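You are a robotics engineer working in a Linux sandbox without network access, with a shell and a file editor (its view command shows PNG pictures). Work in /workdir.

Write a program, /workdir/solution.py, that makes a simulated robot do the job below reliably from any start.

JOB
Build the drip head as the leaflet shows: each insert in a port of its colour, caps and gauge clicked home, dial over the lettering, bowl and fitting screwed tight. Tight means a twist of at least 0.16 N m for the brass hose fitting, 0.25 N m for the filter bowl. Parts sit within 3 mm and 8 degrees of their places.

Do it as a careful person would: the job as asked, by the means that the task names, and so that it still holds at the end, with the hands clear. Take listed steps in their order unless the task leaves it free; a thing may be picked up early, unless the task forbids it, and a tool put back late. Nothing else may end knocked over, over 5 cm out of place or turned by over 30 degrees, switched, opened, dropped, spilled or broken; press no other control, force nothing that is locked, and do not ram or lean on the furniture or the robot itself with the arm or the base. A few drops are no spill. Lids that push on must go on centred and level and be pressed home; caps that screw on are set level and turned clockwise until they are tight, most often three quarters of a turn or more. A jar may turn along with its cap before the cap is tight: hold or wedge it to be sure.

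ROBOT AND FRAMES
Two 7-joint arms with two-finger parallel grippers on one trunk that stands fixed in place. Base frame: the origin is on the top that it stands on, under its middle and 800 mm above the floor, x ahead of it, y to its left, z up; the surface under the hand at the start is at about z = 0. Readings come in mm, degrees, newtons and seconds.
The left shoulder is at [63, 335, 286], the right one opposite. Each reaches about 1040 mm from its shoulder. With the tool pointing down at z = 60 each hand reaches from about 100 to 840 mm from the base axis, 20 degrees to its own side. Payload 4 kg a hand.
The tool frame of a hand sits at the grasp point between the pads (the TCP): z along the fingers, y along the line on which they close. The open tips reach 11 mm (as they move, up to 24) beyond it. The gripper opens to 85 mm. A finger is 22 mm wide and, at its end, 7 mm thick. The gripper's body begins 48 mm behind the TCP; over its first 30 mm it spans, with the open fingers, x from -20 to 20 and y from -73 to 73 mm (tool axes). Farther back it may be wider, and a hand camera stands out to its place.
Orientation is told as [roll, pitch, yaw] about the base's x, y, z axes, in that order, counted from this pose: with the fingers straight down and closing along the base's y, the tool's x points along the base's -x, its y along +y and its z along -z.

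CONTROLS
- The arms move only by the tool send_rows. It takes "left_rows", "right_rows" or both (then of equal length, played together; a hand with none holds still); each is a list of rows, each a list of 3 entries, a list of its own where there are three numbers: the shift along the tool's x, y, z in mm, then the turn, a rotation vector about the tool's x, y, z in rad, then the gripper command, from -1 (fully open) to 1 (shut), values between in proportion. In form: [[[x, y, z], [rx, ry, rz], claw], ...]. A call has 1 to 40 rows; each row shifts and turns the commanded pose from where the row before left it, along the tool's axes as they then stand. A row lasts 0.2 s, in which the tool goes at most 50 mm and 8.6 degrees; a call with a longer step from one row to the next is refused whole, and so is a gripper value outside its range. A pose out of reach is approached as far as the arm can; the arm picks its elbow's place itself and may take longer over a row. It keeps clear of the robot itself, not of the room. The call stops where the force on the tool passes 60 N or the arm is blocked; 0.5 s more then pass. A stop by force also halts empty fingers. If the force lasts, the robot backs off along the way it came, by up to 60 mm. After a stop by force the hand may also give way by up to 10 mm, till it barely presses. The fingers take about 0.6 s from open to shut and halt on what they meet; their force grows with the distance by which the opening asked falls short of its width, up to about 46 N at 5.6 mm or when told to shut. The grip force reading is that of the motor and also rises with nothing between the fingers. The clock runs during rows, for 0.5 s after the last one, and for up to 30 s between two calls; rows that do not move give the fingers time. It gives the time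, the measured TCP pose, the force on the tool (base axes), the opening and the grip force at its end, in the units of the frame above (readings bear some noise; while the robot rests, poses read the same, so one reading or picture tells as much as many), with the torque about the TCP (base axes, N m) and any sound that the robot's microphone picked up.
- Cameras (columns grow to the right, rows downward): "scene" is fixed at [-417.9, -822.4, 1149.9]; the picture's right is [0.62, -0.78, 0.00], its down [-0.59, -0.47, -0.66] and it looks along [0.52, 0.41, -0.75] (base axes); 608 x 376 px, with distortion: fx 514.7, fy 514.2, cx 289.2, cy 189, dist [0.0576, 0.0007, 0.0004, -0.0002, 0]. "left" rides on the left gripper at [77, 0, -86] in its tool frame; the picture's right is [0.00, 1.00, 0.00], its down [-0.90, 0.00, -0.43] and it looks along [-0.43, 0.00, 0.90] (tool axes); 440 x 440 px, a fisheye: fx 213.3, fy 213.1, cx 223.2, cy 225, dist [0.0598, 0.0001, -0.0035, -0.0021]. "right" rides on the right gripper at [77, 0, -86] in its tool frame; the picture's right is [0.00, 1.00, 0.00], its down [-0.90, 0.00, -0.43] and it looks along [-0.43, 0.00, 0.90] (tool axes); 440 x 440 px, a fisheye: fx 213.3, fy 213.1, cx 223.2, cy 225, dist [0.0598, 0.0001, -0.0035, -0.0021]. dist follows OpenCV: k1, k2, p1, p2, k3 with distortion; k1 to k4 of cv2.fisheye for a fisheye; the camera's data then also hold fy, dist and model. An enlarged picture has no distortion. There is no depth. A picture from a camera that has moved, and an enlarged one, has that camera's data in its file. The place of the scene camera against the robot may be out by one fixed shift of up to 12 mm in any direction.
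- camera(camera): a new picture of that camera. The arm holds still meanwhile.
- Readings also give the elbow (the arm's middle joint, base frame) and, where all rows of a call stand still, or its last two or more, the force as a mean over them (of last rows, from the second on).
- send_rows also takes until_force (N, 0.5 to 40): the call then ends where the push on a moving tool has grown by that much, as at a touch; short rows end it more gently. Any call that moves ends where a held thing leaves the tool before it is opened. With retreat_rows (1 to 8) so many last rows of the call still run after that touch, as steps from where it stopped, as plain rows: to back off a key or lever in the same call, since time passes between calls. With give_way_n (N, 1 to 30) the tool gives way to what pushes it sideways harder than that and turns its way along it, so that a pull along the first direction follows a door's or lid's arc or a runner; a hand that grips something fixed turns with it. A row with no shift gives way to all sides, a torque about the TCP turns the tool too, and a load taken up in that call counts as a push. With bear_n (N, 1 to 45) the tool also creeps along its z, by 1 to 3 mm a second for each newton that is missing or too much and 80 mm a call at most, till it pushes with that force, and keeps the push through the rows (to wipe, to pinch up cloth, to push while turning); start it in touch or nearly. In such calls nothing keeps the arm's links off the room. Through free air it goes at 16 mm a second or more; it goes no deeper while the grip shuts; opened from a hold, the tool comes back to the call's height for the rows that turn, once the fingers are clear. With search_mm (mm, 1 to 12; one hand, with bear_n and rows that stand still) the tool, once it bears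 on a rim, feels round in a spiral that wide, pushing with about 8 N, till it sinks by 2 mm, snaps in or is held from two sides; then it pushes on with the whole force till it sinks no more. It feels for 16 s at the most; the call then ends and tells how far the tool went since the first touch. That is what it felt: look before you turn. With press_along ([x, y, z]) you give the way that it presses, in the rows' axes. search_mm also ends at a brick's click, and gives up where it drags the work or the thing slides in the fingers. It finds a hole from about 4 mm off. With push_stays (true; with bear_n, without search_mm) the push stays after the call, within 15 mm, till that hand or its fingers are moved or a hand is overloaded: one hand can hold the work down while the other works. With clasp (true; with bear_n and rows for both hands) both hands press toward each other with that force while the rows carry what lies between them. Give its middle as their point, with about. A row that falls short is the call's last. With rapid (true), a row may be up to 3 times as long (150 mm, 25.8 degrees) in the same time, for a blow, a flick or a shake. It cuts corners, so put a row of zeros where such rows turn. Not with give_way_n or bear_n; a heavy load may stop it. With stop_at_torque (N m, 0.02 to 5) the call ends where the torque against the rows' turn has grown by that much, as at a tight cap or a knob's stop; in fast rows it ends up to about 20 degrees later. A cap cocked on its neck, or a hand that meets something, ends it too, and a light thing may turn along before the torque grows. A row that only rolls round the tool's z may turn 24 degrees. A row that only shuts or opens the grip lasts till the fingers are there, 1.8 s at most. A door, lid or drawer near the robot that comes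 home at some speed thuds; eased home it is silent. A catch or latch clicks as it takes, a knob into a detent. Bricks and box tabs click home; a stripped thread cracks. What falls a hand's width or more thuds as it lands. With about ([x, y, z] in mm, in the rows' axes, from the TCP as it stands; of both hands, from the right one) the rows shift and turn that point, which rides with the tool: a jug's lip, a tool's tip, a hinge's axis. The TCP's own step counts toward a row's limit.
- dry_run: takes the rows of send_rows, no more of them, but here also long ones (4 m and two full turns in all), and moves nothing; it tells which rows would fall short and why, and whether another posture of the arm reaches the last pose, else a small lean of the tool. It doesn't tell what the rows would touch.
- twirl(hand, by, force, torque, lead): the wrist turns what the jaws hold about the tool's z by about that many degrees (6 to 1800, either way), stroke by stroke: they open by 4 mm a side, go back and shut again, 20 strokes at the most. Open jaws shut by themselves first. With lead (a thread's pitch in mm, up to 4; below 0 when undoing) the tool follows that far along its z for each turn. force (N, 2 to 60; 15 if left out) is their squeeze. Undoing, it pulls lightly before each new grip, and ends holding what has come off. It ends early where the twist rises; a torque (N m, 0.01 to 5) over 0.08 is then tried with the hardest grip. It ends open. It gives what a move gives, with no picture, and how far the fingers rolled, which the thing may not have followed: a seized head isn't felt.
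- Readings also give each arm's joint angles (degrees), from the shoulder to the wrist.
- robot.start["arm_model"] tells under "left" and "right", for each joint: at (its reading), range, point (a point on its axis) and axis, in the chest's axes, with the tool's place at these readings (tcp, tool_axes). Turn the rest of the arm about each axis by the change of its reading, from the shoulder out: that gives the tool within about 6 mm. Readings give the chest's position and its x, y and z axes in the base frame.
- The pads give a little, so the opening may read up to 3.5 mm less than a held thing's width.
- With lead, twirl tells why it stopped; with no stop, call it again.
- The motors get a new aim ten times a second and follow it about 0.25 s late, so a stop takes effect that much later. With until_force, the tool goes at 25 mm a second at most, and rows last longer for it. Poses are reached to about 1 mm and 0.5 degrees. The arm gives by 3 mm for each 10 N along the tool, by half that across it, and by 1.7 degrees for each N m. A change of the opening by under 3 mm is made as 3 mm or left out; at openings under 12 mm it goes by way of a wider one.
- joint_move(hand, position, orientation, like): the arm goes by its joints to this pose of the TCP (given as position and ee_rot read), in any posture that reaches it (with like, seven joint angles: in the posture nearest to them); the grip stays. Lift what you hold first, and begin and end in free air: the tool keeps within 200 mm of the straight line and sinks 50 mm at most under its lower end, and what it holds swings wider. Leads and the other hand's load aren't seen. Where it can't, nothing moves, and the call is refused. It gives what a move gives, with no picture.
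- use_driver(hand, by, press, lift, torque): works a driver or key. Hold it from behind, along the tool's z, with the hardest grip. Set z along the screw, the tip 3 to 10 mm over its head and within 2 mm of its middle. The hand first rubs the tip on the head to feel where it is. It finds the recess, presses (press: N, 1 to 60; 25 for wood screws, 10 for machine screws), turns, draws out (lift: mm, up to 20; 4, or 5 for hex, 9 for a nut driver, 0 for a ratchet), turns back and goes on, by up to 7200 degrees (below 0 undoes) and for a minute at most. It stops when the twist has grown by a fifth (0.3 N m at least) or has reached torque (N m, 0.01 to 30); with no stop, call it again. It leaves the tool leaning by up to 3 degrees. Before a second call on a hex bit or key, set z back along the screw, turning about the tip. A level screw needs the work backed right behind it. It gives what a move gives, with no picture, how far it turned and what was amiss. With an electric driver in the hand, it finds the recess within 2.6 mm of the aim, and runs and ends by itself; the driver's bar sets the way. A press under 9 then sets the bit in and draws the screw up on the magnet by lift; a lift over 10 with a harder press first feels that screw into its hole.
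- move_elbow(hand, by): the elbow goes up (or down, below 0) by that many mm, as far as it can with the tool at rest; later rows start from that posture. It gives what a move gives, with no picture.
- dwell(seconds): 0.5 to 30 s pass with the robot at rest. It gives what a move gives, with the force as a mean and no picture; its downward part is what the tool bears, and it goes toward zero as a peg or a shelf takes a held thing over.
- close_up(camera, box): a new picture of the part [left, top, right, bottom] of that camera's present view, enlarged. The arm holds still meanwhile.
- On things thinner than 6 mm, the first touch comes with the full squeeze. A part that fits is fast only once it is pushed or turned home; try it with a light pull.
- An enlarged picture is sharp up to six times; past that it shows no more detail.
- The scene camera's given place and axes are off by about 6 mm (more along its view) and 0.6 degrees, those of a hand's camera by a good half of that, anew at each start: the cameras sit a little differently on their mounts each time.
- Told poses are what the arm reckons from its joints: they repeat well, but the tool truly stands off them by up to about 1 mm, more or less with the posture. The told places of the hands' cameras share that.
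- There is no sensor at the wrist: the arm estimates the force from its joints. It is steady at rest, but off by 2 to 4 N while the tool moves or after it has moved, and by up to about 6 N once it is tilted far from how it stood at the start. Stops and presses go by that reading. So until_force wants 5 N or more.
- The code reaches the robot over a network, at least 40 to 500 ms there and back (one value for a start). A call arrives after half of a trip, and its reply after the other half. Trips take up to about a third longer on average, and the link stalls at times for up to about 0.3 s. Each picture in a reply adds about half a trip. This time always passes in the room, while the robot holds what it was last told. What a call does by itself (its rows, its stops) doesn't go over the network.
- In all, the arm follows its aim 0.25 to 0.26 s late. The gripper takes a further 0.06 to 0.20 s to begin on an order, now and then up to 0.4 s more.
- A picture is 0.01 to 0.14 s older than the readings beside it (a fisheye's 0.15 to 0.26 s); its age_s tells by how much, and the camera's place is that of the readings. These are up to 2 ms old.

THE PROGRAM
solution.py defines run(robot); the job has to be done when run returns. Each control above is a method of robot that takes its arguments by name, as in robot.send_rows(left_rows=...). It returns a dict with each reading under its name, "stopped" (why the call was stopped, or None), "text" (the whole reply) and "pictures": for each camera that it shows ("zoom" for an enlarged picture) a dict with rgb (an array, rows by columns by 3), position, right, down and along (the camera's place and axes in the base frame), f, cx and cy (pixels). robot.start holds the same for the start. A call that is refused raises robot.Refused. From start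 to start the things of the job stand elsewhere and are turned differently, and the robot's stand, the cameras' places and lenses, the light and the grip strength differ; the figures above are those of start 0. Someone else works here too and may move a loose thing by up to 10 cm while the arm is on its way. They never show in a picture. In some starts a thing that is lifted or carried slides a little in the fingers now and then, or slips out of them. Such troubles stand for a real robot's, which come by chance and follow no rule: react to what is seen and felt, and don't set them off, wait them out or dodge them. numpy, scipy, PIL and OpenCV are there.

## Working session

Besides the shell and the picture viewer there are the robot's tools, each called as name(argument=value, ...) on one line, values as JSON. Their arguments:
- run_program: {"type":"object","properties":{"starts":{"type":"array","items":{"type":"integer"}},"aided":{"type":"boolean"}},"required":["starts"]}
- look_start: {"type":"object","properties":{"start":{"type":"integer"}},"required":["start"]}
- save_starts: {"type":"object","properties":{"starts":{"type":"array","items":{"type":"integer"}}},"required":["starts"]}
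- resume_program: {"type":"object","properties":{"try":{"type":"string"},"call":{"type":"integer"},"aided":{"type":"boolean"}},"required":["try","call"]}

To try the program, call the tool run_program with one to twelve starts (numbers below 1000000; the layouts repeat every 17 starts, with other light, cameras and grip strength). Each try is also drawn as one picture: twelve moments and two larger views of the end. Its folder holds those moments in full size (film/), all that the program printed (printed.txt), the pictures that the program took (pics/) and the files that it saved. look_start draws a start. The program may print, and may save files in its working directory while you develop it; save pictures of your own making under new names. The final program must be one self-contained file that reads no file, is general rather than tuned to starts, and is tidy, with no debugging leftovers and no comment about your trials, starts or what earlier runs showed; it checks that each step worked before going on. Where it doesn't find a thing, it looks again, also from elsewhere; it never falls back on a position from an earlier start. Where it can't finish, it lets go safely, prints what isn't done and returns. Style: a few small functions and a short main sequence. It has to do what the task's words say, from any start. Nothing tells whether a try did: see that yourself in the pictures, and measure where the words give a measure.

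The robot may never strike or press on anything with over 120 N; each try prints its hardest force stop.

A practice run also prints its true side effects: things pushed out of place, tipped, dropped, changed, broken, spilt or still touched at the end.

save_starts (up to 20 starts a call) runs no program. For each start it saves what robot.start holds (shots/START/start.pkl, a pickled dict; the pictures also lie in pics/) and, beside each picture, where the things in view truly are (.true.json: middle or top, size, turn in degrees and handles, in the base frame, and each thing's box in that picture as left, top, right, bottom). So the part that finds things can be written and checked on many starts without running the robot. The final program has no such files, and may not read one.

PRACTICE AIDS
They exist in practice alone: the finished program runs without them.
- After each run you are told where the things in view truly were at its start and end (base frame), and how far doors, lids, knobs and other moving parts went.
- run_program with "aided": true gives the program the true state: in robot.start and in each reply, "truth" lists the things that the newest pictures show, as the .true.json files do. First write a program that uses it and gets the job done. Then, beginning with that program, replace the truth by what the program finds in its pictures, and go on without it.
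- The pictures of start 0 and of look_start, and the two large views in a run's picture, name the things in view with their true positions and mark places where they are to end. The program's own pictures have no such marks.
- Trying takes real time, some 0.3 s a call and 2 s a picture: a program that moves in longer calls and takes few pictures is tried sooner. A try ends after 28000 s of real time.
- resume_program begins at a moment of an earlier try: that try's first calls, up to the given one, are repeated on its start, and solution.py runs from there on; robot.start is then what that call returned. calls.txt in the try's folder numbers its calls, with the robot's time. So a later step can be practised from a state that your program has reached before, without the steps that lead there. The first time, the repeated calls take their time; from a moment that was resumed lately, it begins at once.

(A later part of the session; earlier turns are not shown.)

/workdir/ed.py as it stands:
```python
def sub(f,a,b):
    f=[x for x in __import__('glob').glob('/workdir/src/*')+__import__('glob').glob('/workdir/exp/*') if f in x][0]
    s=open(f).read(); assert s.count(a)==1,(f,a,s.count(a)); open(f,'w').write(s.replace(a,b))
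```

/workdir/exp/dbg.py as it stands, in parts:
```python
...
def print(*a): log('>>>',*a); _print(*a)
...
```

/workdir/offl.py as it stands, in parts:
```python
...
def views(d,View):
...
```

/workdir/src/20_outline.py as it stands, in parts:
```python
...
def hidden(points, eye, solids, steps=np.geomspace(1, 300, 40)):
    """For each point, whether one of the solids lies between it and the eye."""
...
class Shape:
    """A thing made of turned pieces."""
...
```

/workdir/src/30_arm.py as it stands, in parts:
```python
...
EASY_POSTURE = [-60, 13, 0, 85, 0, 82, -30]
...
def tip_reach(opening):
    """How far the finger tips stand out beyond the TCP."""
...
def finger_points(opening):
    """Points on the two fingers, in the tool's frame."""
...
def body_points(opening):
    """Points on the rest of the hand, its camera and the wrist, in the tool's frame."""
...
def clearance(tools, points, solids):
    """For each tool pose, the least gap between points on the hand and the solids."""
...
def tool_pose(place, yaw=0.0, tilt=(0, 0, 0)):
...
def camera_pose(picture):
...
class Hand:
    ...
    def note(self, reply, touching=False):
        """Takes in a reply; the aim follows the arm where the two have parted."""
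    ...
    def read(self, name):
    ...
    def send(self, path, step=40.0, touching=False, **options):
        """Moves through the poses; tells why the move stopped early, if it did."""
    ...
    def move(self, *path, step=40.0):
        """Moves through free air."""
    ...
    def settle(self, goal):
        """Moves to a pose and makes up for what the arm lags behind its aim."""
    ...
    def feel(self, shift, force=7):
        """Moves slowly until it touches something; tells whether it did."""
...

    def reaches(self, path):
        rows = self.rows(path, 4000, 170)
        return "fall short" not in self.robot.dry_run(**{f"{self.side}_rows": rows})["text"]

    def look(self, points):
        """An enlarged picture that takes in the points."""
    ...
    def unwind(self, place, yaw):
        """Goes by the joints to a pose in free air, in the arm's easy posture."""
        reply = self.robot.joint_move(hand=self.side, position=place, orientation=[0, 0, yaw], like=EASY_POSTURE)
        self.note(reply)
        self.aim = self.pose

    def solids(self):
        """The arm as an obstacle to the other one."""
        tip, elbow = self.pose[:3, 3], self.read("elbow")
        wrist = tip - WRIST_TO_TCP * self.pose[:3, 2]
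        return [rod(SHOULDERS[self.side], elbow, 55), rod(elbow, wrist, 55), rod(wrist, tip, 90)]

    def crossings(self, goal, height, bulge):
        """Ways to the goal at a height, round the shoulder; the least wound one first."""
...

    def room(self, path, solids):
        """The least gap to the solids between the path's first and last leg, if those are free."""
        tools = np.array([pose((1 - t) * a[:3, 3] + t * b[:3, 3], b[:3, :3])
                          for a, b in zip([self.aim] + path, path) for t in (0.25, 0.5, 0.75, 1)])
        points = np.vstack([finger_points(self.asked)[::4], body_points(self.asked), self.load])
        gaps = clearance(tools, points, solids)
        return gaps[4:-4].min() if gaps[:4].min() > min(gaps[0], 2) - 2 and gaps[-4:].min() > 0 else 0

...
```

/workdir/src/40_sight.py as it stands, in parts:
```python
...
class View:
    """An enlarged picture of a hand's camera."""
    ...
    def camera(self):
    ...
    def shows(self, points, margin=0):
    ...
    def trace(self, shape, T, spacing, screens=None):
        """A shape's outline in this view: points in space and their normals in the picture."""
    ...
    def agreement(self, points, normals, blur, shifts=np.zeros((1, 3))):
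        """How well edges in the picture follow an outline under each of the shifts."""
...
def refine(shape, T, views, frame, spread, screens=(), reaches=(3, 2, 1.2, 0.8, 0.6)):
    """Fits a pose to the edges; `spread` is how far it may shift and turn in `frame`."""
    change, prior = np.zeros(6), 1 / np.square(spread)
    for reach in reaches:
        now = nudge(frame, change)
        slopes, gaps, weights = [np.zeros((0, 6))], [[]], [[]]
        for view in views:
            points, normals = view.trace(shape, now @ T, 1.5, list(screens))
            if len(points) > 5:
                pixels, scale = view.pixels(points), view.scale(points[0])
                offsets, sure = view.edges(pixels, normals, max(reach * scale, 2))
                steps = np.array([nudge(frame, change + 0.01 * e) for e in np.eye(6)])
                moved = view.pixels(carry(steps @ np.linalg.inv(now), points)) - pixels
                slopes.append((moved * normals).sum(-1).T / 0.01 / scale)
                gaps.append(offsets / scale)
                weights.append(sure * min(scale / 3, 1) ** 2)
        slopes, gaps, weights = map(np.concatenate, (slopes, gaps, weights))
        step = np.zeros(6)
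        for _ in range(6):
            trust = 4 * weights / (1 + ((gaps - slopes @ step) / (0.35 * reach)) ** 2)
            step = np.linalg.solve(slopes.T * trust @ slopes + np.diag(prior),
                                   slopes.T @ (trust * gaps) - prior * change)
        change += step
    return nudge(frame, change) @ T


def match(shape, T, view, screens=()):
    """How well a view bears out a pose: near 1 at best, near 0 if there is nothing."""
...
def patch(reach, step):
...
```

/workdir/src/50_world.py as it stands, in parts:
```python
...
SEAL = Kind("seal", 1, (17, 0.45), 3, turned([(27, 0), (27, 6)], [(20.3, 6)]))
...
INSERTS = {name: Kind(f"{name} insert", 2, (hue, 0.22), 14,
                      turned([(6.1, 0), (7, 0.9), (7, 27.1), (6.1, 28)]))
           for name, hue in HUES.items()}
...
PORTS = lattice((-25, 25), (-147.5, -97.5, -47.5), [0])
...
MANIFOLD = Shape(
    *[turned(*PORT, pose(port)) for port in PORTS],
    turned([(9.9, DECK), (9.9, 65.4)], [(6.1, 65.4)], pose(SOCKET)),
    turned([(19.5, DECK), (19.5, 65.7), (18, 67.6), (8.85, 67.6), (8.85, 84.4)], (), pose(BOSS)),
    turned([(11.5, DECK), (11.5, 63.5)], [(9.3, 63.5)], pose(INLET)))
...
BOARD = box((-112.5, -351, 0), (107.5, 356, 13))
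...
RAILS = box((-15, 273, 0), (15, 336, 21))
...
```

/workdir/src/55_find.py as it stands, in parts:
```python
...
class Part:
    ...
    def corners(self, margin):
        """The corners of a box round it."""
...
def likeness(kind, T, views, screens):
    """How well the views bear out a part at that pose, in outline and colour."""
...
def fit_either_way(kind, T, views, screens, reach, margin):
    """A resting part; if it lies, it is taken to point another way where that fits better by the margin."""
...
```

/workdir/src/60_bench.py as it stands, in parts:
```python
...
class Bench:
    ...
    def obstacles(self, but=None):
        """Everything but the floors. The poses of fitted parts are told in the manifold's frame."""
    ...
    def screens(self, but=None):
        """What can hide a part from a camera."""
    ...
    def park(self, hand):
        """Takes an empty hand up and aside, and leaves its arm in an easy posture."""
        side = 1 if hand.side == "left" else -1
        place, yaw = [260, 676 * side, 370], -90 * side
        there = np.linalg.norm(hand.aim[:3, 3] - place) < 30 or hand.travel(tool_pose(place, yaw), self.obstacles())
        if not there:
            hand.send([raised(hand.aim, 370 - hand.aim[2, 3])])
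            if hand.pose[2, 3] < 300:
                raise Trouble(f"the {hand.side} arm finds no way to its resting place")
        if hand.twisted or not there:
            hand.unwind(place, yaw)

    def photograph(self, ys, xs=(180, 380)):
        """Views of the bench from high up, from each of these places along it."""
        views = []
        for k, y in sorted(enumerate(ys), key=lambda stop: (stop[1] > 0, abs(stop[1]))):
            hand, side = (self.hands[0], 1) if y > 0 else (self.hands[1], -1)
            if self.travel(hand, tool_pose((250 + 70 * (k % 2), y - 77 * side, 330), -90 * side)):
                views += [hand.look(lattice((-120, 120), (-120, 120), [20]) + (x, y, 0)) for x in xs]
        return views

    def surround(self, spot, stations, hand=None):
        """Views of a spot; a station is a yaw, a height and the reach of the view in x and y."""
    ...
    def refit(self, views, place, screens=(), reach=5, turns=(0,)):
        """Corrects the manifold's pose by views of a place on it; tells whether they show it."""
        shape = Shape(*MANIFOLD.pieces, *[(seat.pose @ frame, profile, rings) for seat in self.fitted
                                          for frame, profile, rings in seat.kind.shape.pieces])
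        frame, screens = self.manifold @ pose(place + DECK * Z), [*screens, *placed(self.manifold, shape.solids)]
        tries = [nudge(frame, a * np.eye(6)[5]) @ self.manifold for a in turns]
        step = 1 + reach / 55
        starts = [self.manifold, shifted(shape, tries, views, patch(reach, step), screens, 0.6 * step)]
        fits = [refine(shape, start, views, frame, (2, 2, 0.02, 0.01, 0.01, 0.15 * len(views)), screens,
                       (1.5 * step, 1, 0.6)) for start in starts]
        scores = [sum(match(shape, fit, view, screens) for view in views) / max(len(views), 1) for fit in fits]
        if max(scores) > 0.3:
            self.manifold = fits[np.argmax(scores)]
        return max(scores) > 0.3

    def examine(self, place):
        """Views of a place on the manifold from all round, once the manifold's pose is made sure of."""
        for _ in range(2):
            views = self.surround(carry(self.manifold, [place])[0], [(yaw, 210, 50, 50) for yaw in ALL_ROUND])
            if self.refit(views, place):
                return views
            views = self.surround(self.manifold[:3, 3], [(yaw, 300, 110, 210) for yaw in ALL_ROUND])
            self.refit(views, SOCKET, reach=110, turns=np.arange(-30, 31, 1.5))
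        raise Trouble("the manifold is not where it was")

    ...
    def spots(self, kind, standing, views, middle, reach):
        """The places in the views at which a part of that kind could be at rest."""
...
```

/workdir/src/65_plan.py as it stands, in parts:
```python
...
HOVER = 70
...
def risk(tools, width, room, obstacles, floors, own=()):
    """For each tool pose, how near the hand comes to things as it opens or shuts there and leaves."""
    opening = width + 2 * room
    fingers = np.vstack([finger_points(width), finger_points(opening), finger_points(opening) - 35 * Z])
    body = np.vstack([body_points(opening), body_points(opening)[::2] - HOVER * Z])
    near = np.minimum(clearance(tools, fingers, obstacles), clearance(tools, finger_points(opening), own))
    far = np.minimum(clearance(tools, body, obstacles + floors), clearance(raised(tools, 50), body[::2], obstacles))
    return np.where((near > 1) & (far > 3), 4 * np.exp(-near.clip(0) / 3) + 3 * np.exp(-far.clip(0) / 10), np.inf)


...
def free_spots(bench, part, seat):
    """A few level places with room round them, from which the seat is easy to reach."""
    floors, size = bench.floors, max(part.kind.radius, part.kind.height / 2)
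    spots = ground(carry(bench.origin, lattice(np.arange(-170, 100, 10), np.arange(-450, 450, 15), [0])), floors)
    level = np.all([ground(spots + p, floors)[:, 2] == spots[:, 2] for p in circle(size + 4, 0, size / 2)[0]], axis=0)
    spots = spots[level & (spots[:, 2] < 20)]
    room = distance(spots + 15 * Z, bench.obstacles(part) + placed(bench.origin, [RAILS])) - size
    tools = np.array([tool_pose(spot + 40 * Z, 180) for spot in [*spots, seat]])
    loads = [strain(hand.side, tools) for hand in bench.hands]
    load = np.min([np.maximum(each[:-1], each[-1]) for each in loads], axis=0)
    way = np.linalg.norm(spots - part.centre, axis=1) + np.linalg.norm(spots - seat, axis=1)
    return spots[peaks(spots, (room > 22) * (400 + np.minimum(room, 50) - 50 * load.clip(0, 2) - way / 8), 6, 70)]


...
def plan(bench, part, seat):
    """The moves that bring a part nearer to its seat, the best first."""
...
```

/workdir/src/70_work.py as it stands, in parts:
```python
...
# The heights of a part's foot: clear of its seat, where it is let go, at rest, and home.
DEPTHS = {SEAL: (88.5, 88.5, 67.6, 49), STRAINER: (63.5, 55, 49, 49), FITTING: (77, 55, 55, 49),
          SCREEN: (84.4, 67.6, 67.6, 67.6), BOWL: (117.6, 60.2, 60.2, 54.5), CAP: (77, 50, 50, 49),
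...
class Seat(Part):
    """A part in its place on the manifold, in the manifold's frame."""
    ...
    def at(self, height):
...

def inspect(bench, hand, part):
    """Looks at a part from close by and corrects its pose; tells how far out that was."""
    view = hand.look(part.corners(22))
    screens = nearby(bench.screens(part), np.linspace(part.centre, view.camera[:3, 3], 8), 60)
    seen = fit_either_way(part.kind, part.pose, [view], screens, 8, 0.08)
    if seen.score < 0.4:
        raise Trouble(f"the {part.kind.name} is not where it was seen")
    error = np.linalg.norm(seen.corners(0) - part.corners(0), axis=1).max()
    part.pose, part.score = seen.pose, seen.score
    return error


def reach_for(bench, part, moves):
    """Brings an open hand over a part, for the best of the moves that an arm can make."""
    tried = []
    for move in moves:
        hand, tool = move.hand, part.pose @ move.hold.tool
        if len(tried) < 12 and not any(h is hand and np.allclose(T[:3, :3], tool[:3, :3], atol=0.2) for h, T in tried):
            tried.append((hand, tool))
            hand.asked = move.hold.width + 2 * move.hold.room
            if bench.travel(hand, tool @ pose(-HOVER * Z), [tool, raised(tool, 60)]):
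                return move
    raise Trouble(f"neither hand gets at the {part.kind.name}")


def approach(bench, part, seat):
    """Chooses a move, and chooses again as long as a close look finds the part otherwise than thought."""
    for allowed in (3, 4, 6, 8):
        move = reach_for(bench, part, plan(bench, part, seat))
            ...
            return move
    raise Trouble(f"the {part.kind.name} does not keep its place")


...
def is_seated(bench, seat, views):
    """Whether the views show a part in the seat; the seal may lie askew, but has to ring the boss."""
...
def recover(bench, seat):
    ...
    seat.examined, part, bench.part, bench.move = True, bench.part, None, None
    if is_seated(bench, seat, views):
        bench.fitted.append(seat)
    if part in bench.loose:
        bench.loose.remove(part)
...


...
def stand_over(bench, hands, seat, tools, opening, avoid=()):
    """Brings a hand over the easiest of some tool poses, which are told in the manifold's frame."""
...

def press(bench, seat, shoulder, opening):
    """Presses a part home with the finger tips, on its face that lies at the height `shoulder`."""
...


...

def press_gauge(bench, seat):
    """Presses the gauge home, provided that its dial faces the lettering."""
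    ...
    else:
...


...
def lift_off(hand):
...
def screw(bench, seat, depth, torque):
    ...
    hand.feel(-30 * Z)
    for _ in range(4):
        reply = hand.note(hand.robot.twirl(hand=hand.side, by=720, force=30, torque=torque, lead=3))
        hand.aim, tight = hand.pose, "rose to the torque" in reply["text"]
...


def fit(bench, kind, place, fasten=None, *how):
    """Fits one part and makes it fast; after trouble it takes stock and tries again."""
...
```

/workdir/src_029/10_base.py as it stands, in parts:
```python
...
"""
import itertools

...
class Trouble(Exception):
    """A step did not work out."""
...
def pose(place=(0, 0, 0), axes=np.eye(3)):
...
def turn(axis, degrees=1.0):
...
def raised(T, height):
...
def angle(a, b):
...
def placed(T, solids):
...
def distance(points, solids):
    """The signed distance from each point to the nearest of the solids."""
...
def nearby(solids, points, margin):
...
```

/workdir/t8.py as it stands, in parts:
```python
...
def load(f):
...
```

```bash
cd /workdir && python3 - <<'EOF'
from ed import sub
s=open('src/30_arm.py').read()
a=s.index('    def room(self')
s=s[:a]+'''    def gaps(self, path, solids):
        """For each leg of a path, the gaps between the hand, with its load, and the solids."""
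        tools = np.array([pose((1 - t) * a[:3, 3] + t * b[:3, 3], b[:3, :3])
                          for a, b in zip([self.aim] + path, path) for t in (0.25, 0.5, 0.75, 1)])
        points = np.vstack([finger_points(self.asked)[::4], body_points(self.asked), self.load])
        return clearance(tools, points, solids).reshape(-1, 4)

    def emerge(self, solids):
        """Where something overhangs the hand, steps aside to a place from which it can rise."""
        least = min(self.gaps([self.aim], solids).min(), 3) - 1
        for shift in sorted(patch(120, 30), key=np.linalg.norm) if self.aim[2, 3] < 280 else ():
            aside = pose(shift) @ self.aim
            gaps = self.gaps([raised(aside, h) for h in np.linspace(0, 290 - aside[2, 3], 3)], solids)
            if gaps.min() > least and (not shift.any() or self.reaches([aside])):
                return self.move(aside) if shift.any() else None

    def travel(self, goal, solids, then=()):
        """Goes over the obstacles to a pose from which those in `then` are in reach; tells whether it got there."""
        self.emerge(solids)
        start = min(self.gaps([self.aim], solids).min(), 2) - 2
        heights = sorted({max(min(self.aim[2, 3], goal[2, 3]), height) for height in (0, 150, 200, 260, 340)})
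        for (least, most), height, bulge in itertools.product(((12, np.inf), (5, 12)), heights, (0, 70)):
            for path in self.crossings(goal, height, bulge):
                up, *across, down = self.gaps(path, solids).min(1)
                if up > start and least < min(across) <= most and down > 0 and self.reaches(path + list(then)):
                    self.move(*path)
                    return np.allclose(self.aim, goal, atol=(0.04, 0.04, 0.04, 5))
        return False
'''
a=s.index('        reply = self.robot.joint_move'); b=s.index('    def solids(self)')
s=s[:a]+'''        for _ in range(6):
            with contextlib.suppress(self.robot.Refused):
                self.note(self.robot.joint_move(hand=self.side, position=place, orientation=[0, 0, yaw], like=EASY_POSTURE))
                self.aim = self.pose
                return

'''+s[b:]
open('src/30_arm.py','w').write(s)
sub('10_','import itertools','import contextlib\nimport itertools')
sub('60_','''        there = np.linalg.norm(hand.aim[:3, 3] - place) < 30 or hand.travel(tool_pose(place, yaw), self.obstacles())
        if not there:
            hand.send([raised(hand.aim, 370 - hand.aim[2, 3])])
            if hand.pose[2, 3] < 300:
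                raise Trouble(f"the {hand.side} arm finds no way to its resting place")
        if hand.twisted or not there:
            hand.unwind(place, yaw)
''','''        there = (np.linalg.norm(hand.aim[:3, 3] - place) < 30
                 or hand.travel(tool_pose(place, yaw), self.obstacles() + self.floors))
        if not there:
            hand.feel((370 - hand.aim[2, 3]) * Z, 12)
        if hand.pose[2, 3] > 300 and (hand.twisted or not there):
            hand.unwind(place, yaw)
        if np.linalg.norm(hand.aim[:3, 3] - place) > 30:
            raise Trouble(f"the {hand.side} arm finds no way to its resting place")
''')
sub('60_','''            if self.refit(views, place):
                return views''','''            if self.refit(views, place):
                return views''')
sub('60_','''        shape = Shape(*MANIFOLD.pieces, *[(seat''','''        if not views:
            return False
        shape = Shape(*MANIFOLD.pieces, *[(seat''')
sub('60_',' / max(len(views), 1) for fit',' / len(views) for fit')
sub('65_','''    near = np.minimum(clearance(tools, fingers, obstacles), clearance(tools, finger_points(opening), own))
''','''    near = np.minimum(clearance(tools, fingers, obstacles), clearance(tools, finger_points(opening), own))
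    near[clearance(tools, finger_points(opening + 3), floors) < 0.2] = 0
''')
sub('65_','''    spots = spots[level & (spots[:, 2] < 20)]
    room = distance(spots + 15 * Z, bench.obstacles(part) + placed(bench.origin, [RAILS])) - size
''','''    spots = spots[level & (spots[:, 2] < 20)]
    room = distance(spots + 15 * Z, bench.obstacles(part) + placed(bench.origin, [RAILS])) - size
    room = np.where(spots[:, 2] > 1, room, np.minimum(room, distance(spots, placed(bench.origin, [BOARD])) - size))
''')
EOF
cat > zv.py <<'EOF'
from t8 import *
import json
def zview(run,call,b,side=None,opening=85):
    f=f'runs/{run}/pics/{call:03d}_zoom'; pic=json.load(open(f+'.json')); pic['rgb']=cv2.imread(f+'.png')[:,:,::-1].copy()
    vs=[]
    for h in b.hands:
        if side in (None,h.side):
            h.pose=camera_pose(pic)@np.linalg.inv(h.eye); h.reply=dict(h.reply); h.reply[h.side+'_opening']=opening
            vs.append(View(pic,h))
    return max(vs,key=lambda v:match(MANIFOLD,b.manifold,v))
def zooms(run,a,z): return [int(l.split()[0]) for l in open(f'runs/{run}/calls.txt') if 'close_up' in l and a<int(l.split()[0])<=z]
EOF
echo; grep -n "seated" runs/033_start0/log.txt | sed -n '5,14p' | cut -c1-70; python3 -c "
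from zv import *
print(zooms('033_start0',440,492))"; ls runs/033_start0/pics | grep -E "^4[4-9].*png" | tr '\n' ' '
```

```text
82:[307 489s 672r]   seated True 1 [84.] err [ 0.4 -1.  -0. ] tilt 0 #
95:[347 563s 769r]   seated True 1 [64.] err [ 0.2  1.9 -0. ] tilt 0 #
113:[386 711s 1191r]   seated True 1 [82.] err [ 1.  -0.6  0.6] tilt 0
121:[403 742s 1242r]   seated True 1 [85.]  #41
139:[446 905s 1703r]   seated True 1 [74.] err [-0.7  1.6 -0. ] tilt 0
147:[471 949s 1749r]   seated True 4 [39.] err [ 24.6 170.3  36. ] til
155:[490 983s 1790r]   seated True 1 [69.] err [0.8 1.1 0. ] tilt 0 #5
163:[511 1024s 1838r]   seated True 1 [77.] err [ 1.2  1.  -0. ] tilt 
171:[532 1064s 1885r]   seated True 1 [73.] err [ 0.3 -0.1 -0. ] tilt 
180:[570 1104s 1939r]   seated True 1 [70.] err [-0.6  0.1  0. ] tilt 
[446, 449, 462, 465, 468, 471, 474, 483, 490]
440_zoom.png 447_zoom.png 453_zoom.png 461_zoom.png 477_zoom.png 486_zoom.png 493_zoom.png 496_zoom.png 
```

```bash
cd /workdir && python3 - <<'EOF'
s=open('zv.py').read()
s=s.replace("""f=f'runs/{run}/pics/{call:03d}_zoom';""","""f=sorted(glob.glob(f'runs/{run}/pics/*_zoom.png'),key=lambda f:int(f.split('/')[-1][:-9]))[zooms(run,0,9999).index(call)][:-4];""")
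open('zv.py','w').write(s)
EOF
cat > t16.py <<'EOF'
from zv import *
np.set_printoptions(suppress=True, precision=0, linewidth=200)
print(len(glob.glob('runs/033_start0/pics/*_zoom.png')),len(zooms('033_start0',0,9999)))
def bare(b,seat,T,v):
    p,n=v.trace(MANIFOLD,b.manifold,0.8,b.screens(seat)[0:0])
    eye=v.camera[:3,3]; k=hidden(p,eye,placed(T,seat.kind.shape.solids))&~hidden(p,eye,nearby(b.screens(seat),T[None,:3,3],80))
    return k.sum(), v.agreement(p[k],n[k],0.4,patch(0.5,0.5)).max()
for st,calls in ((7,(462,465,468,471)),(6,(446,)),(8,(490,)),(9,(511,)),(10,(532,)),(2,(307,)),(4,(386,)),(12,(669,))):
    b=load(f'runs/033_start0/state{st:02d}.pkl'); 
    for c in calls:
        v=zview('033_start0',c,b,opening=85 if st==7 else 30); out=[]
        for seat in b.fitted[-1:]+([Seat(INSERTS[k],PORTS[i]) for i,k in enumerate(['green','red','blue','blue','green','red'])] if st in(7,10) else []):
            T=b.manifold@seat.at(seat.rest)
            if v.shows(T[:3,3],40):
                n,a=bare(b,seat,T,v); out.append(f"{seat.kind.name[:3]} {100*likeness(seat.kind,T,[v],[]):.0f}/{100*a:.0f}({n})")
        print(st,c,out)
EOF
python3 t16.py
```

```text
285 285
7 462 ['red 46/84(34)', 'gre 66/0(0)', 'red 46/0(0)', 'blu 59/80(30)', 'gre 29/66(54)']
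7 465 ['red 43/89(34)', 'gre 40/0(0)', 'red 43/0(0)', 'blu 77/101(20)', 'gre 27/93(33)']
7 468 ['red 41/72(33)', 'gre 76/0(0)', 'red 41/0(0)', 'blu 48/67(56)', 'gre 13/100(20)']
7 471 ['red 31/90(33)', 'gre 86/0(0)', 'red 31/0(0)', 'blu 32/62(58)', 'gre 29/65(55)']
6 446 ['gre 45/29(53)']
8 490 ['blu 57/-9(45)']
9 511 ['blu 78/91(22)']
10 532 ['gre 53/23(40)', 'gre 20/0(0)', 'red 5/0(0)', 'blu 37/0(0)', 'gre 53/0(0)', 'red 22/45(39)']
2 307 ['str 70/61(45)']
4 386 ['scr 35/-13(130)']
12 669 ['cap 64/17(215)']
```

```bash
cd /workdir && grep -h "twirl" runs/033_start[01]/log.txt | sed -E 's/.*twirl (.{4}).*rolled.: ([0-9.]+).*\[\[(.*)\]\].*/\1 \2 \3/' | tr '\n' ';'; python3 - <<'EOF'
from ed import sub
s=open('src/70_work.py').read()
a=s.index('def inspect(bench'); b=s.index('def reach_for')
s=s[:a]+'''def inspect(bench, hand, part, views):
    """Adds a close look to the views of a part and corrects its pose; tells whether the hand is still over it."""
    hover, screens = hand.aim, nearby(bench.screens(part), part.centre, 200)
    views.append(hand.look(part.corners(22)))
    seen = fit_either_way(part.kind, part.pose, views, screens, 8, 0.08)
    if len(views) == 1 and (seen.score < 0.5 or angle(views[0].camera[:3, 3] - part.centre, Z) > 48):
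        views[:0] = bench.surround(part.centre, [(yaw, 170, 55, 55) for yaw in (90, -90)], hand)
        seen = fit_either_way(part.kind, part.pose, views, screens, 16, 0)
    if seen.score < 0.4 or hand.aim is hover and likeness(part.kind, seen.pose, views[-1:], screens) < 0.3:
        hand.failures.append(hover @ pose(HOVER * Z))
        raise Trouble(f"the {part.kind.name} is not where it was seen")
    error = np.linalg.norm(seen.corners(0) - part.corners(0), axis=1).max()
    part.pose, part.score = seen.pose, seen.score
    return hand.aim is hover and error < 3 + len(views)


'''+s[b:]
a=s.index('    for allowed in (3, 4, 6, 8):'); b=s.index('    raise Trouble(f"the {part.kind.name} does not keep')
s=s[:a]+'''    views = []
    for _ in range(4):
        move = reach_for(bench, part, plan(bench, part, seat))
        if inspect(bench, move.hand, part, views):
            return move
'''+s[b:]
a=s.index('def press(bench'); b=s.index('def press_gauge')
s=s[:a]+'''def tips_over(bench, seat, height, opening, leans=(0, -8, 8)):
    """Brings a hand over a seat; gives it and the pose in which its finger tips are at that height."""
    tools = [tool_pose(seat.place + height * Z, yaw) @ turn(Y, lean) @ pose((-8 * np.sign(lean), 0, -tip_reach(opening)))
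             for yaw in HEADINGS for lean in leans]
    return stand_over(bench, bench.hands, seat, tools, opening)


def bear_down(hand, tool, start, limit):
    """Presses down from `start` over a pose, till it is there, a click comes or the force is at the limit.

    The hand gives way to forces from the side, lifts off again and tells how far short it stayed.
    """
    hand.settle(raised(tool, start))
    unloaded = hand.read("force")
    for _ in range(20):
        force, short = hand.read("force") - unloaded, hand.pose[2, 3] - tool[2, 3]
        if hand.clicked or force[2] > limit or short < 0.7:
            break
        step = min(short + 0.5, 5 if force[2] < limit - 8 else 3)
        hand.send([pose(force * (0.1, 0.1, 0) - step * Z) @ hand.aim], touching=True)
    hand.move(raised(tool, start), raised(tool, 30), step=10)
    return short


def is_felt(bench, seat):
    """Whether the finger tips meet the top of a part that drops into its seat."""
    hand, tool = tips_over(bench, seat, seat.home + seat.kind.height - 6, 2 * seat.kind.radius - 8)
    return abs(bear_down(hand, tool, 12, 8) - 6) < 3


def press(bench, seat, shoulder, opening):
    """Presses a part till it clicks, on its face that lies at the height `shoulder`."""
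    hand, tool = tips_over(bench, seat, seat.home + shoulder - 6, opening)
    bear_down(hand, tool, 13, 49)
    if not any(each.clicked for each in bench.hands):
        raise Trouble(f"the {seat.kind.name} has not clicked home")


def press_seal(bench, seat):
    """Walks the seal down its boss in short strokes, crosswise in turn, so that it does not jam askew."""
    hand, tool = tips_over(bench, seat, seat.home + SEAL.height, 44, [0])
    crosswise = [T for T in (tool @ turn(Z, 90), tool @ turn(Z, -90)) if hand.reaches([raised(T, 30), T])]
    reached = [18, 18]
    for stroke, T in zip(range(16), itertools.cycle([tool, *crosswise[:1]])):
        depth = max(max(reached[-2:]) - 5, -2.5)
        hand.move(raised(T, 30))
        reached.append(depth + bear_down(hand, raised(T, depth), 24 - depth, 18 + 2 * stroke))
        if np.abs(reached[-2:]).max() < 1.8:
            return
    raise Trouble("the seal has not gone home")


'''+s[b:]
s=s.replace('''    if is_seated(bench, seat, views):
        bench.fitted.append(seat)
''','''    if is_seated(bench, seat, views) and (seat.rest > seat.home or is_felt(bench, seat)):
        bench.fitted.append(seat)
''')
s=s.replace("SEAL: (88.5, 88.5, 67.6, 49)","SEAL: (88.5, 88.5, 63, 49)")
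a=s.index('    for _ in range(4):\n        reply = hand.note(hand.robot.twirl'); b=s.index('def fit(bench')
s=s[:a]+'''    turned_by, tight = 0, False
    while not tight and turned_by < 2800:
        reply = hand.twirl(720, torque)
        turned_by, tight = turned_by + max(reply["fingers rolled"], 200), "rose to the torque" in reply["text"]
        if tight and turned_by < 500 and not seat.examined:
            hand.twirl(-turned_by, torque + 0.2)
            seat.examined, tight = True, False
    hand.move(raised(hand.aim, 20), raised(hand.aim, 70), step=15)
    lift_off(bench.hands[1])
    if not tight:
        raise Trouble(f"the {seat.kind.name} has not become tight")


'''+s[b:]
open('src/70_work.py','w').write(s)
sub('30_','''    def reaches(self''','''    def twirl(self, degrees, torque):
        reply = self.robot.twirl(hand=self.side, by=degrees, force=30, torque=torque, lead=np.copysign(3, degrees))
        self.note(reply)
        self.aim = self.pose
        return reply

    def reaches(self''')
EOF
```

```text
None 720.0 298.2, -13.5, 88.7;the  322.0 298.4, -14.1, 86.9;None 720.0 298.0, -83.8, 113.8;the  321.0 298.1, -83.5, 111.4;None 720.0 296.4, 81.5, 88.0;the  322.0 296.3, 81.6, 86.1;None 720.0 297.2, 10.5, 115.2;the  322.0 296.7, 11.7, 113.2;
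```

run_program(starts=[2,3,4], aided=true)

```text
start 2: the program ran to its end; ended at 1969 s after 985 calls; force stops 0; side effects: none; picture: runs/036_start2/film.png
truly, at the start (base frame, mm): red flow insert middle [356.0, -737.0, 14.0], turned -43.0 degrees; green flow insert middle [271.0, -565.0, 27.0], turned 117.0 degrees; blue flow insert middle [210.0, -674.0, 27.0], turned -128.0 degrees; blue flow insert middle [176.0, -671.0, 14.0], turned -89.0 degrees; red flow insert middle [321.0, -566.0, 27.0], turned -88.0 degrees; green flow insert middle [395.0, -608.0, 27.0], turned 40.0 degrees; inlet strainer middle [257.0, 43.0, 14.0], turned 179.0 degrees; orange seal middle [298.0, -55.0, 24.0], turned -90.0 degrees; filter screen middle [217.0, -237.0, 38.0], turned 4.0 degrees; barbed cap middle [278.0, -634.0, 27.0], turned 32.0 degrees; barbed cap middle [152.0, -708.0, 14.0], turned 12.0 degrees; barbed cap middle [234.0, -576.0, 27.0], turned 29.0 degrees; barbed cap middle [115.0, -660.0, 14.0], turned -84.0 degrees; barbed cap middle [223.0, -331.0, 27.0], turned -9.0 degrees; barbed cap middle [188.0, -755.0, 14.0], turned 107.0 degrees; brass hose fitting middle [205.0, -20.0, 30.0], turned 51.0 degrees
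truly, at the end (base frame, mm): red flow insert middle [274.0, -458.0, 63.0], turned 167.0 degrees; green flow insert middle [324.0, -457.0, 63.0], turned -145.0 degrees; blue flow insert middle [274.0, -407.0, 63.0], turned 69.0 degrees; blue flow insert middle [324.0, -507.0, 63.0], turned 14.0 degrees; red flow insert middle [324.0, -408.0, 63.0], turned 141.0 degrees; green flow insert middle [274.0, -508.0, 63.0], turned 142.0 degrees; inlet strainer middle [299.0, -213.0, 63.0], turned 33.0 degrees; orange seal middle [299.0, -284.0, 52.0], turned -45.0 degrees; filter screen middle [299.0, -284.0, 92.0], turned 95.0 degrees; barbed cap middle [274.0, -458.0, 73.0], turned -84.0 degrees; barbed cap middle [324.0, -508.0, 73.0], turned -64.0 degrees; barbed cap middle [324.0, -458.0, 73.0], turned 159.0 degrees; barbed cap middle [274.0, -508.0, 73.0], turned -134.0 degrees; barbed cap middle [324.0, -408.0, 73.0], turned 39.0 degrees; barbed cap middle [274.0, -408.0, 73.0], turned -74.0 degrees; brass hose fitting middle [298.0, -214.0, 78.0], turned -57.0 degrees
Trying again: the strainer is not where it was seen.
Trying again: the cap has not clicked home.

start 3: the program ran to its end; ended at 3629 s after 2099 calls; force stops 0; side effects: measuring jug tipped; measuring jug was pushed out of place; picture: runs/036_start3/film.png
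truly, at the start (base frame, mm): red flow insert middle [365.0, -389.0, 27.0], turned -118.0 degrees; green flow insert middle [283.0, -378.0, 27.0], turned 28.0 degrees; blue flow insert middle [332.0, -402.0, 27.0], turned 69.0 degrees; blue flow insert middle [131.0, -394.0, 14.0], turned 2.0 degrees; red flow insert middle [381.0, -444.0, 27.0], turned -59.0 degrees; green flow insert middle [385.0, -521.0, 14.0], turned 133.0 degrees; inlet strainer middle [125.0, 24.0, 14.0], turned -50.0 degrees; orange seal middle [298.0, 145.0, 24.0], turned -90.0 degrees; filter screen middle [205.0, 94.0, 38.0], turned -46.0 degrees; barbed cap middle [229.0, -372.0, 27.0], turned 14.0 degrees; barbed cap middle [205.0, -243.0, 37.0], turned -90.0 degrees; barbed cap middle [283.0, -417.0, 27.0], turned 179.0 degrees; barbed cap middle [178.0, -564.0, 14.0], turned 152.0 degrees; barbed cap middle [128.0, -457.0, 14.0], turned 33.0 degrees; barbed cap middle [261.0, -483.0, 27.0], turned -114.0 degrees; brass hose fitting middle [246.0, 232.0, 17.0], turned 22.0 degrees
truly, at the end (base frame, mm): red flow insert middle [324.0, -207.0, 63.0], turned -42.0 degrees; green flow insert middle [323.0, -257.0, 63.0], turned 132.0 degrees; blue flow insert middle [323.0, -307.0, 63.0], turned 69.0 degrees; blue flow insert middle [274.0, -207.0, 63.0], turned 100.0 degrees; red flow insert middle [274.0, -257.0, 63.0], turned 163.0 degrees; green flow insert middle [274.0, -307.0, 63.0], turned 13.0 degrees; inlet strainer middle [298.0, -13.0, 63.0], turned 32.0 degrees; orange seal middle [298.0, -83.0, 52.0], turned 105.0 degrees; filter screen middle [298.0, -83.0, 92.0], turned -45.0 degrees; barbed cap middle [274.0, -257.0, 73.0], turned -118.0 degrees; barbed cap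 middle [324.0, -307.0, 73.0], turned 61.0 degrees; barbed cap middle [324.0, -257.0, 73.0], turned -24.0 degrees; barbed cap middle [274.0, -307.0, 73.0], turned 12.0 degrees; barbed cap middle [323.0, -207.0, 73.0], turned 68.0 degrees; barbed cap middle [273.0, -207.0, 73.0], turned 146.0 degrees; brass hose fitting middle [298.0, -13.0, 78.0], turned 4.0 degrees
Trying again: the gauge is not to be seen in its seat.
Trying again: neither hand gets at the gauge.
Trying again: neither hand gets at the gauge.
Trying again: neither hand gets at the gauge.
Trying again: neither hand gets at the gauge.
Trying again: the gauge is not where it was seen.
Trying again: neither hand gets at the gauge.
Trying again: neither hand gets at the gauge.
Trying again: the gauge is not where it was seen.
Trying again: the gauge is not where it was seen.
Trying again: neither hand gets at the gauge.
Trying again: neither hand gets at the gauge.
Trying again: neither hand gets at the gauge.
Not done: the gauge could not be fitted.

start 4: the program ran to its end; ended at 3171 s after 1822 calls; force stops 0; side effects: measuring jug was pushed out of place; picture: runs/036_start4/film.png
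truly, at the start (base frame, mm): red flow insert middle [278.0, -411.0, 27.0], turned -24.0 degrees; green flow insert middle [397.0, -422.0, 27.0], turned 6.0 degrees; blue flow insert middle [350.0, -575.0, 14.0], turned 114.0 degrees; blue flow insert middle [200.0, -463.0, 27.0], turned 109.0 degrees; red flow insert middle [193.0, -562.0, 14.0], turned 104.0 degrees; green flow insert middle [312.0, -405.0, 27.0], turned 66.0 degrees; inlet strainer middle [137.0, 24.0, 14.0], turned 117.0 degrees; orange seal middle [298.0, 145.0, 24.0], turned -90.0 degrees; filter screen middle [211.0, 56.0, 38.0], turned -10.0 degrees; barbed cap middle [138.0, 83.0, 14.0], turned -139.0 degrees; barbed cap middle [388.0, -323.0, 27.0], turned 49.0 degrees; barbed cap middle [144.0, -552.0, 14.0], turned -86.0 degrees; barbed cap middle [312.0, -453.0, 27.0], turned -52.0 degrees; barbed cap middle [367.0, -535.0, 14.0], turned 7.0 degrees; barbed cap middle [114.0, -400.0, 14.0], turned -3.0 degrees; brass hose fitting middle [192.0, 292.0, 17.0], turned -100.0 degrees
truly, at the end (base frame, mm): red flow insert middle [323.0, -209.0, 63.0], turned 80.0 degrees; green flow insert middle [273.0, -308.0, 63.0], turned 170.0 degrees; blue flow insert middle [322.0, -309.0, 63.0], turned 55.0 degrees; blue flow insert middle [273.0, -209.0, 63.0], turned -166.0 degrees; red flow insert middle [273.0, -258.0, 63.0], turned -45.0 degrees; green flow insert middle [323.0, -259.0, 63.0], turned 110.0 degrees; inlet strainer middle [299.0, -15.0, 63.0], turned -18.0 degrees; orange seal middle [299.0, -85.0, 52.0], turned 21.0 degrees; filter screen middle [299.0, -85.0, 92.0], turned 126.0 degrees; barbed cap middle [322.0, -309.0, 73.0], turned -168.0 degrees; barbed cap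 middle [348.0, -422.0, 27.0], turned -180.0 degrees; barbed cap middle [273.0, -209.0, 73.0], turned 30.0 degrees; barbed cap middle [272.0, -309.0, 73.0], turned 177.0 degrees; barbed cap middle [273.0, -259.0, 73.0], turned 165.0 degrees; barbed cap middle [323.0, -259.0, 73.0], turned 30.0 degrees; brass hose fitting middle [300.0, -15.0, 78.0], turned -24.0 degrees
Trying again: the cap has not clicked home.
Trying again: neither hand gets at the cap.
Trying again: neither hand gets at the cap.
Trying again: neither hand gets at the cap.
Trying again: neither hand gets at the cap.
Trying again: neither hand gets at the cap.
Trying again: neither hand gets at the cap.
Trying again: neither hand gets at the cap.
Trying again: neither hand gets at the cap.
Trying again: the fingers did not close on the cap.
Trying again: the fingers did not close on the cap.
Trying again: neither hand gets at the cap.
Trying again: neither hand gets at the cap.
Trying again: neither hand gets at the cap.
Not done: the cap could not be fitted.
```

```bash
cd /workdir; awk 'NR%5==1' /tmp/load.txt | head -8; for s in 2 3 4; do echo "== $s: $(tail -1 runs/036_start$s/log.txt)"; grep "DONE\|>>>\|emerge\|short:" runs/036_start$s/log.txt | sed -E 's/ [0-9]+s [0-9]+r\]/]/; s/  +/ /g; s/>>> Trying again: //; s/DONE ([0-9]+).*/D\1/' | cut -c1-60 | tr '\n' ';' | cut -c1-1100; echo; done
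```

```text
02:35:50 0.00  0.2 16220 python3.13 0.2 0 kdamond.0 0.2 13528 process_api 
02:55:50 0.00  5.7 389892 python3.13 5.6 417980 python3.13 5.5 385008 python3.13 
03:15:50 0.38  5.8 417980 python3.13 5.7 387048 python3.13 4.7 389892 python3.13 
03:35:50 0.69 13.3 704092 python3.13 8.6 418988 python3.13 0.3 0 kdamond.0 
03:55:51 0.00  0.3 0 kdamond.0 0.2 16220 python3.13 0.2 13512 process_api 
== 2: [984 1969s 2865r] end
[222] D1;[235] the strainer is not where it was seen.;[289] D2;[342] D3;[366] D4;[497] D5;[519] D6;[530] emerge [ 357.9 -736. 92.7] [ 327.9 -736. 92.7];[540] D7;[564] D8;[581] D9;[599] D10;[618] D11;[657] D12;[698] D13;[760] D14;[791] the cap has not clicked home.;[812] D15;[862] D16;[904] short: clock: 1807.0 left_position: [263.2, 677.2, 367;[934] D17;[982] D18;

== 3: [2099 3629s 4536r] end
[215] D1;[233] D2;[286] D3;[306] D4;[344] D5;[364] D6;[381] D7;[451] D8;[470] D9;[489] D10;[506] D11;[553] D12;[606] D13;[658] D14;[688] D15;[767] D16;[798] D17;[849] the gauge is not to be seen in its seat.;[955] noway 0 0 right hand would fall short: row 7, 8, 9, 10;[955] neither hand gets at the gauge.;[1062] noway 0 0 right hand would fall short: row 6, 7, 8, 9;[1062] neither hand gets at the gauge.;[1165] noway 0 0 right hand would fall short: row 6, 7, 8, 9;[1165] neither hand gets at the gauge.;[1264] noway 0 0 right hand would fall short: row 6, 7, 8, 9;[1264] neither hand gets at the gauge.;[1376] the gauge is not where it was seen.;[1469] noway 0 0 right hand would fall short: row 6, 7, 8, 9;[1469] neither hand gets at the gauge.;[1574] noway 0 0 right hand would fall short: row 6, 7, 8, 9;[1574] neither hand gets at the gauge.;[1688] the gauge is not where it was seen.;[1803] the gauge is not where it was seen.;[1896] noway 0 0 right hand would fall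 short: row 6, 7, 8, 9;[1896] neither hand gets at the gauge.;[1999] noway 0 0 right hand would fall short: row 6, 7, 8, 9;[19

== 4: [1822 3171s 4235r] end
[257] D1;[273] D2;[325] D3;[347] D4;[383] D5;[405] D6;[426] D7;[445] D8;[465] D9;[482] D10;[499] D11;[554] D12;[563] emerge [ 366.1 -534.1 71.1] [ 366.1 -504.1 71.1];[608] D13;[640] the cap has not clicked home.;[666] D14;[704] emerge [ 347.1 -486.4 82.6] [ 317.1 -426.4 82.6];[733] D15;[742] emerge [ 128.5 -405.8 81.4] [ 126.7 -435.7 79.7];[779] D16;[799] noway 27 0 right hand would fall short: row 2, 3, 4, 5;[799] neither hand gets at the cap.;[830] noway 27 0 right hand would fall short: row 2, 3, 4, 5;[830] neither hand gets at the cap.;[923] noway 28 0 right hand would fall short: row 2, 3, 4, 5;[923] neither hand gets at the cap.;[1013] noway 28 0 right hand would fall short: row 2, 3, 4, ;[1013] neither hand gets at the cap.;[1105] noway 28 0 right hand would fall short: row 2, 3, 4, ;[1105] neither hand gets at the cap.;[1195] noway 28 0 right hand would fall short: row 2, 3, 4, ;[1195] neither hand gets at the cap.;[1294] noway 28 0 right hand would fall short: row 2, 3, 4, ;[1294] neither hand gets at the cap.;[1384] noway 28 0 right hand would fall short: row 2, 3, 4, ;[138
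```

View /workdir/runs/036_start3/film.png

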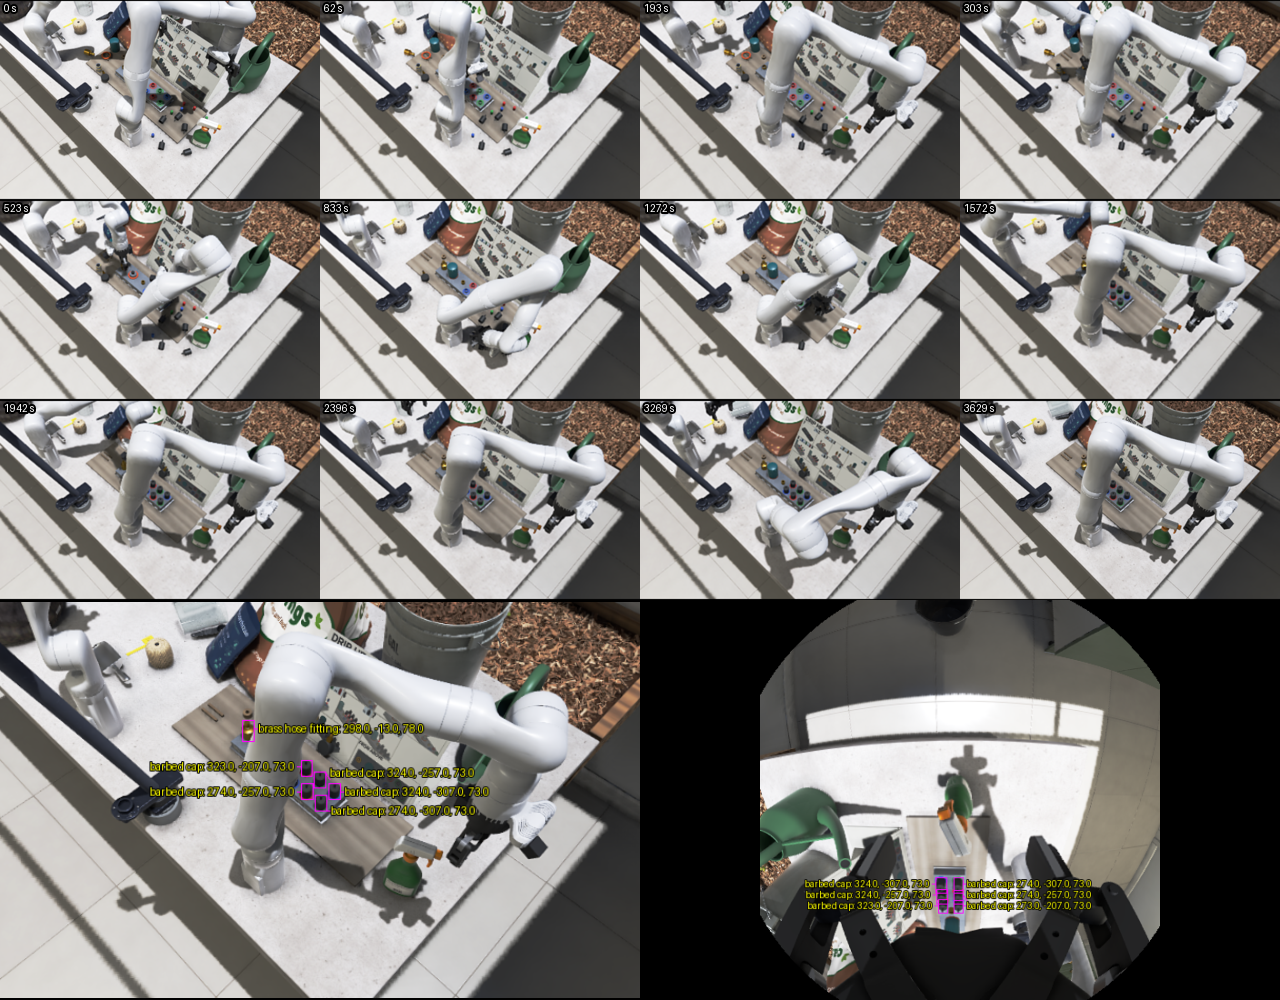

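```bash
cd /workdir && n=$(grep -n "DONE 17" runs/036_start3/log.txt | cut -d: -f1); ./lg.sh 036_start3 "$n,\$" 130 | grep -v "seated False\|noway\|neither" | head -34; echo; n=$(grep -n "DONE 16" runs/036_start4/log.txt | cut -d: -f1); ./lg.sh 036_start4 "$n,\$" 130 | grep -v "seated False\|noway\|neither" | head -30; echo;  n=$(grep -n "DONE 17" runs/036_start2/log.txt | cut -d: -f1); ./lg.sh 036_start2 "$n,\$" 170
```

```text
[798] DONE 17 cap
[800] gauge [190.8 30.1 23. ] lay right 15.0 (#0, dry 0) t1y-161 > t0y-120 w44 r7
[807] inspect False n3 0.52 moved 1.7 #97 #98
[809] gauge [191.3 29.6 22.8] lay right 15.1 (#0, dry 0) t2y-161 > t0y-120 w44 r7
[810] inspect True n4 0.48 moved 2.0 #99
[814] feel False went 44.4/45 F [2.9 1. -0.3]
[819] held 0.47 slid [0.1 0.1 2.3] rot [-0.1 1. 0. ] op 44.0 #100
[823] feel True went 8.9/16 F [2.7 -1.1 1. ]
[827] gauge [218.9 261.5 10. ] seat right 4.1 (#0, dry 0) t50uy-75 > t40dy180 w44 r7
[828] inspect True n1 0.70 moved 1.5 #101
[832] feel False went 46.1/45 F [-0.5 1. 1.7]
[837] held 0.74 slid [-0.6 0.2 3. ] rot [-0.4 -0.4 0.2] op 44.0 #102
[839] feel True went 5.9/24 F [0.4 2.9 -0.2]
[841] held 0.76 slid [-0.1 -0.1 0.8] rot [-0.1 0.4 0.1] op 44.0 #104
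[845] feel True went 4.6/24 F [0. 2.1 -0.3]
[846] send_rows stopped in row 3: it sank and bears again, or is held from two sides
[849] >>> Trying again: the gauge is not to be seen in its seat.
[955] found gauge [49.2 7.8 10. ] _ 0.50 
[1047] unwind left None
[1062] found gauge [49.8 10.1 10. ] _ 0.37 
[1150] unwind left None
[1165] found gauge [50.3 7. 10. ] _ 0.30 
[1249] unwind left None
[1264] found gauge [48.5 10.5 10. ] _ 0.29 
[1352] unwind left None
[1367] found gauge [547.9 395.7 10. ] _ 0.37 
[1369] gauge [547.9 395.7 10. ] lay left 16.5 (#0, dry 0) t20dy-158 > t20dy90 w44 r7
[1376] inspect ? n3 0.14 moved 10.5 #137 #138
[1376] >>> Trying again: the gauge is not where it was seen.
[1469] found gauge [49.7 10. 10. ] _ 0.31 
[1574] found gauge [50.3 7.3 10. ] _ 0.31 
[1659] unwind left None
[1674] found gauge [275.1 36.4 23. ] _ 0.35 
[1678] gauge [275.1 36.4 23. ] seat right 7.4 (#0, dry 0) t50uy103 > t40dy-179 w44 r7

[779] DONE 16 cap
[783] cap [388.7 -329.8 27.1] lay right 12.8 (#0, dry 0) t9uy-87 > t10uy90 w28 r7
[784] inspect True n1 0.65 moved 3.6 err [-0.6 0.6 0. ] tilt 90 #91
[786] feel False went 44.9/45 F [-1.1 -0.9 0.6]
[791] held 0.47 slid [-0.6 0.7 -0.9] rot [-0.4 -0.9 0.3] op 27.3 err [-0.7 -0.4 0.6] tilt 90 #92
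[795] feel True went 7.0/16 F [-0.2 -0.5 1.4]
[818] unwind right None
[830] found cap [347.6 -414.5 27. ] _ 0.46 err [-0.4 0.5 -0. ] tilt 90
[921] found gauge [299.8 207.4 10. ] _ 0.64 
[921] found cap [347.5 -414.8 27. ] _ 0.45 err [-0.5 0.2 0.1] tilt 90
[1011] found gauge [299.7 207.1 10. ] _ 0.58 
[1011] found cap [347.6 -414.8 27. ] _ 0.46 err [-0.3 0.2 0. ] tilt 90
[1103] found gauge [299.4 207.8 10. ] _ 0.55 
[1103] found cap [347.7 -414.8 27. ] _ 0.47 err [-0.3 0.2 0. ] tilt 90
[1193] found gauge [299.4 208.2 10. ] _ 0.57 
[1193] found cap [347.7 -415. 27. ] _ 0.47 err [-0.2 -0. 0. ] tilt 90
[1214] unwind right None
[1292] found gauge [299.5 207.4 10. ] _ 0.64 
[1292] found cap [347.4 -414.7 27. ] _ 0.45 err [-0.5 0.3 0.1] tilt 90
[1382] found gauge [299.4 207.4 10. ] _ 0.55 
[1382] found cap [347.5 -414.9 27. ] _ 0.45 err [-0.4 0.1 0.1] tilt 90
[1474] found gauge [299.4 207.6 9.9] _ 0.54 
[1474] found cap [548.7 389.7 16.5] | 0.48 err [275.7 598.7 -49.5] tilt 0
[1476] cap [548.7 389.7 16.5] seat left 3.1 (#0, dry 0) t20dy-90 > t20dy-135 w28 r7
[1483] inspect False n3 0.44 moved 5.6 err [277.2 604.1 -49.5] tilt 0 #141 #142
[1487] cap [550.2 395.1 16.5] seat left 2.7 (#0, dry 2) t20dy-90 > t20dy-135 w28 r7
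[1488] inspect True n4 0.43 moved 0.8 err [277.2 604.8 -49.6] tilt 0 #143
[1492] feel True went 27.2/45 F [-0.7 0.9 2.2]
[1494] >>> Trying again: the fingers did not close on the cap.
[1522] found cap [549.9 386.4 16.5] | 0.42 err [276.9 595.4 -49.5] tilt 0

[934] DONE 17 cap
[936] gauge [225.7 -136.5 23. ] seat right 4.7 (#0, dry 0) t50uy92 > t40dy-180 w44 r7
[943] inspect False n3 0.56 moved 2.4 #117 #118
[945] gauge [225.6 -138.2 22.8] seat right 4.9 (#0, dry 0) t49uy92 > t40dy-180 w44 r7
[946] inspect True n4 0.61 moved 0.9 #119
[950] feel False went 45.1/45 F [-0.7 1.1 0.3]
[955] held 0.72 slid [-0.3 0.3 0.6] rot [-0.1 0.3 -0.1] op 44.5 #120
[959] feel True went 19.7/24 F [-1.4 2. -1.2]
[962] seated True 1 [53.] #122
[982] press rightt0y45 121.1:-3 120.8:9 119.8:20 [-3.3 -0.2 20.1] 
[982] DONE 18 gauge
[984] end
```

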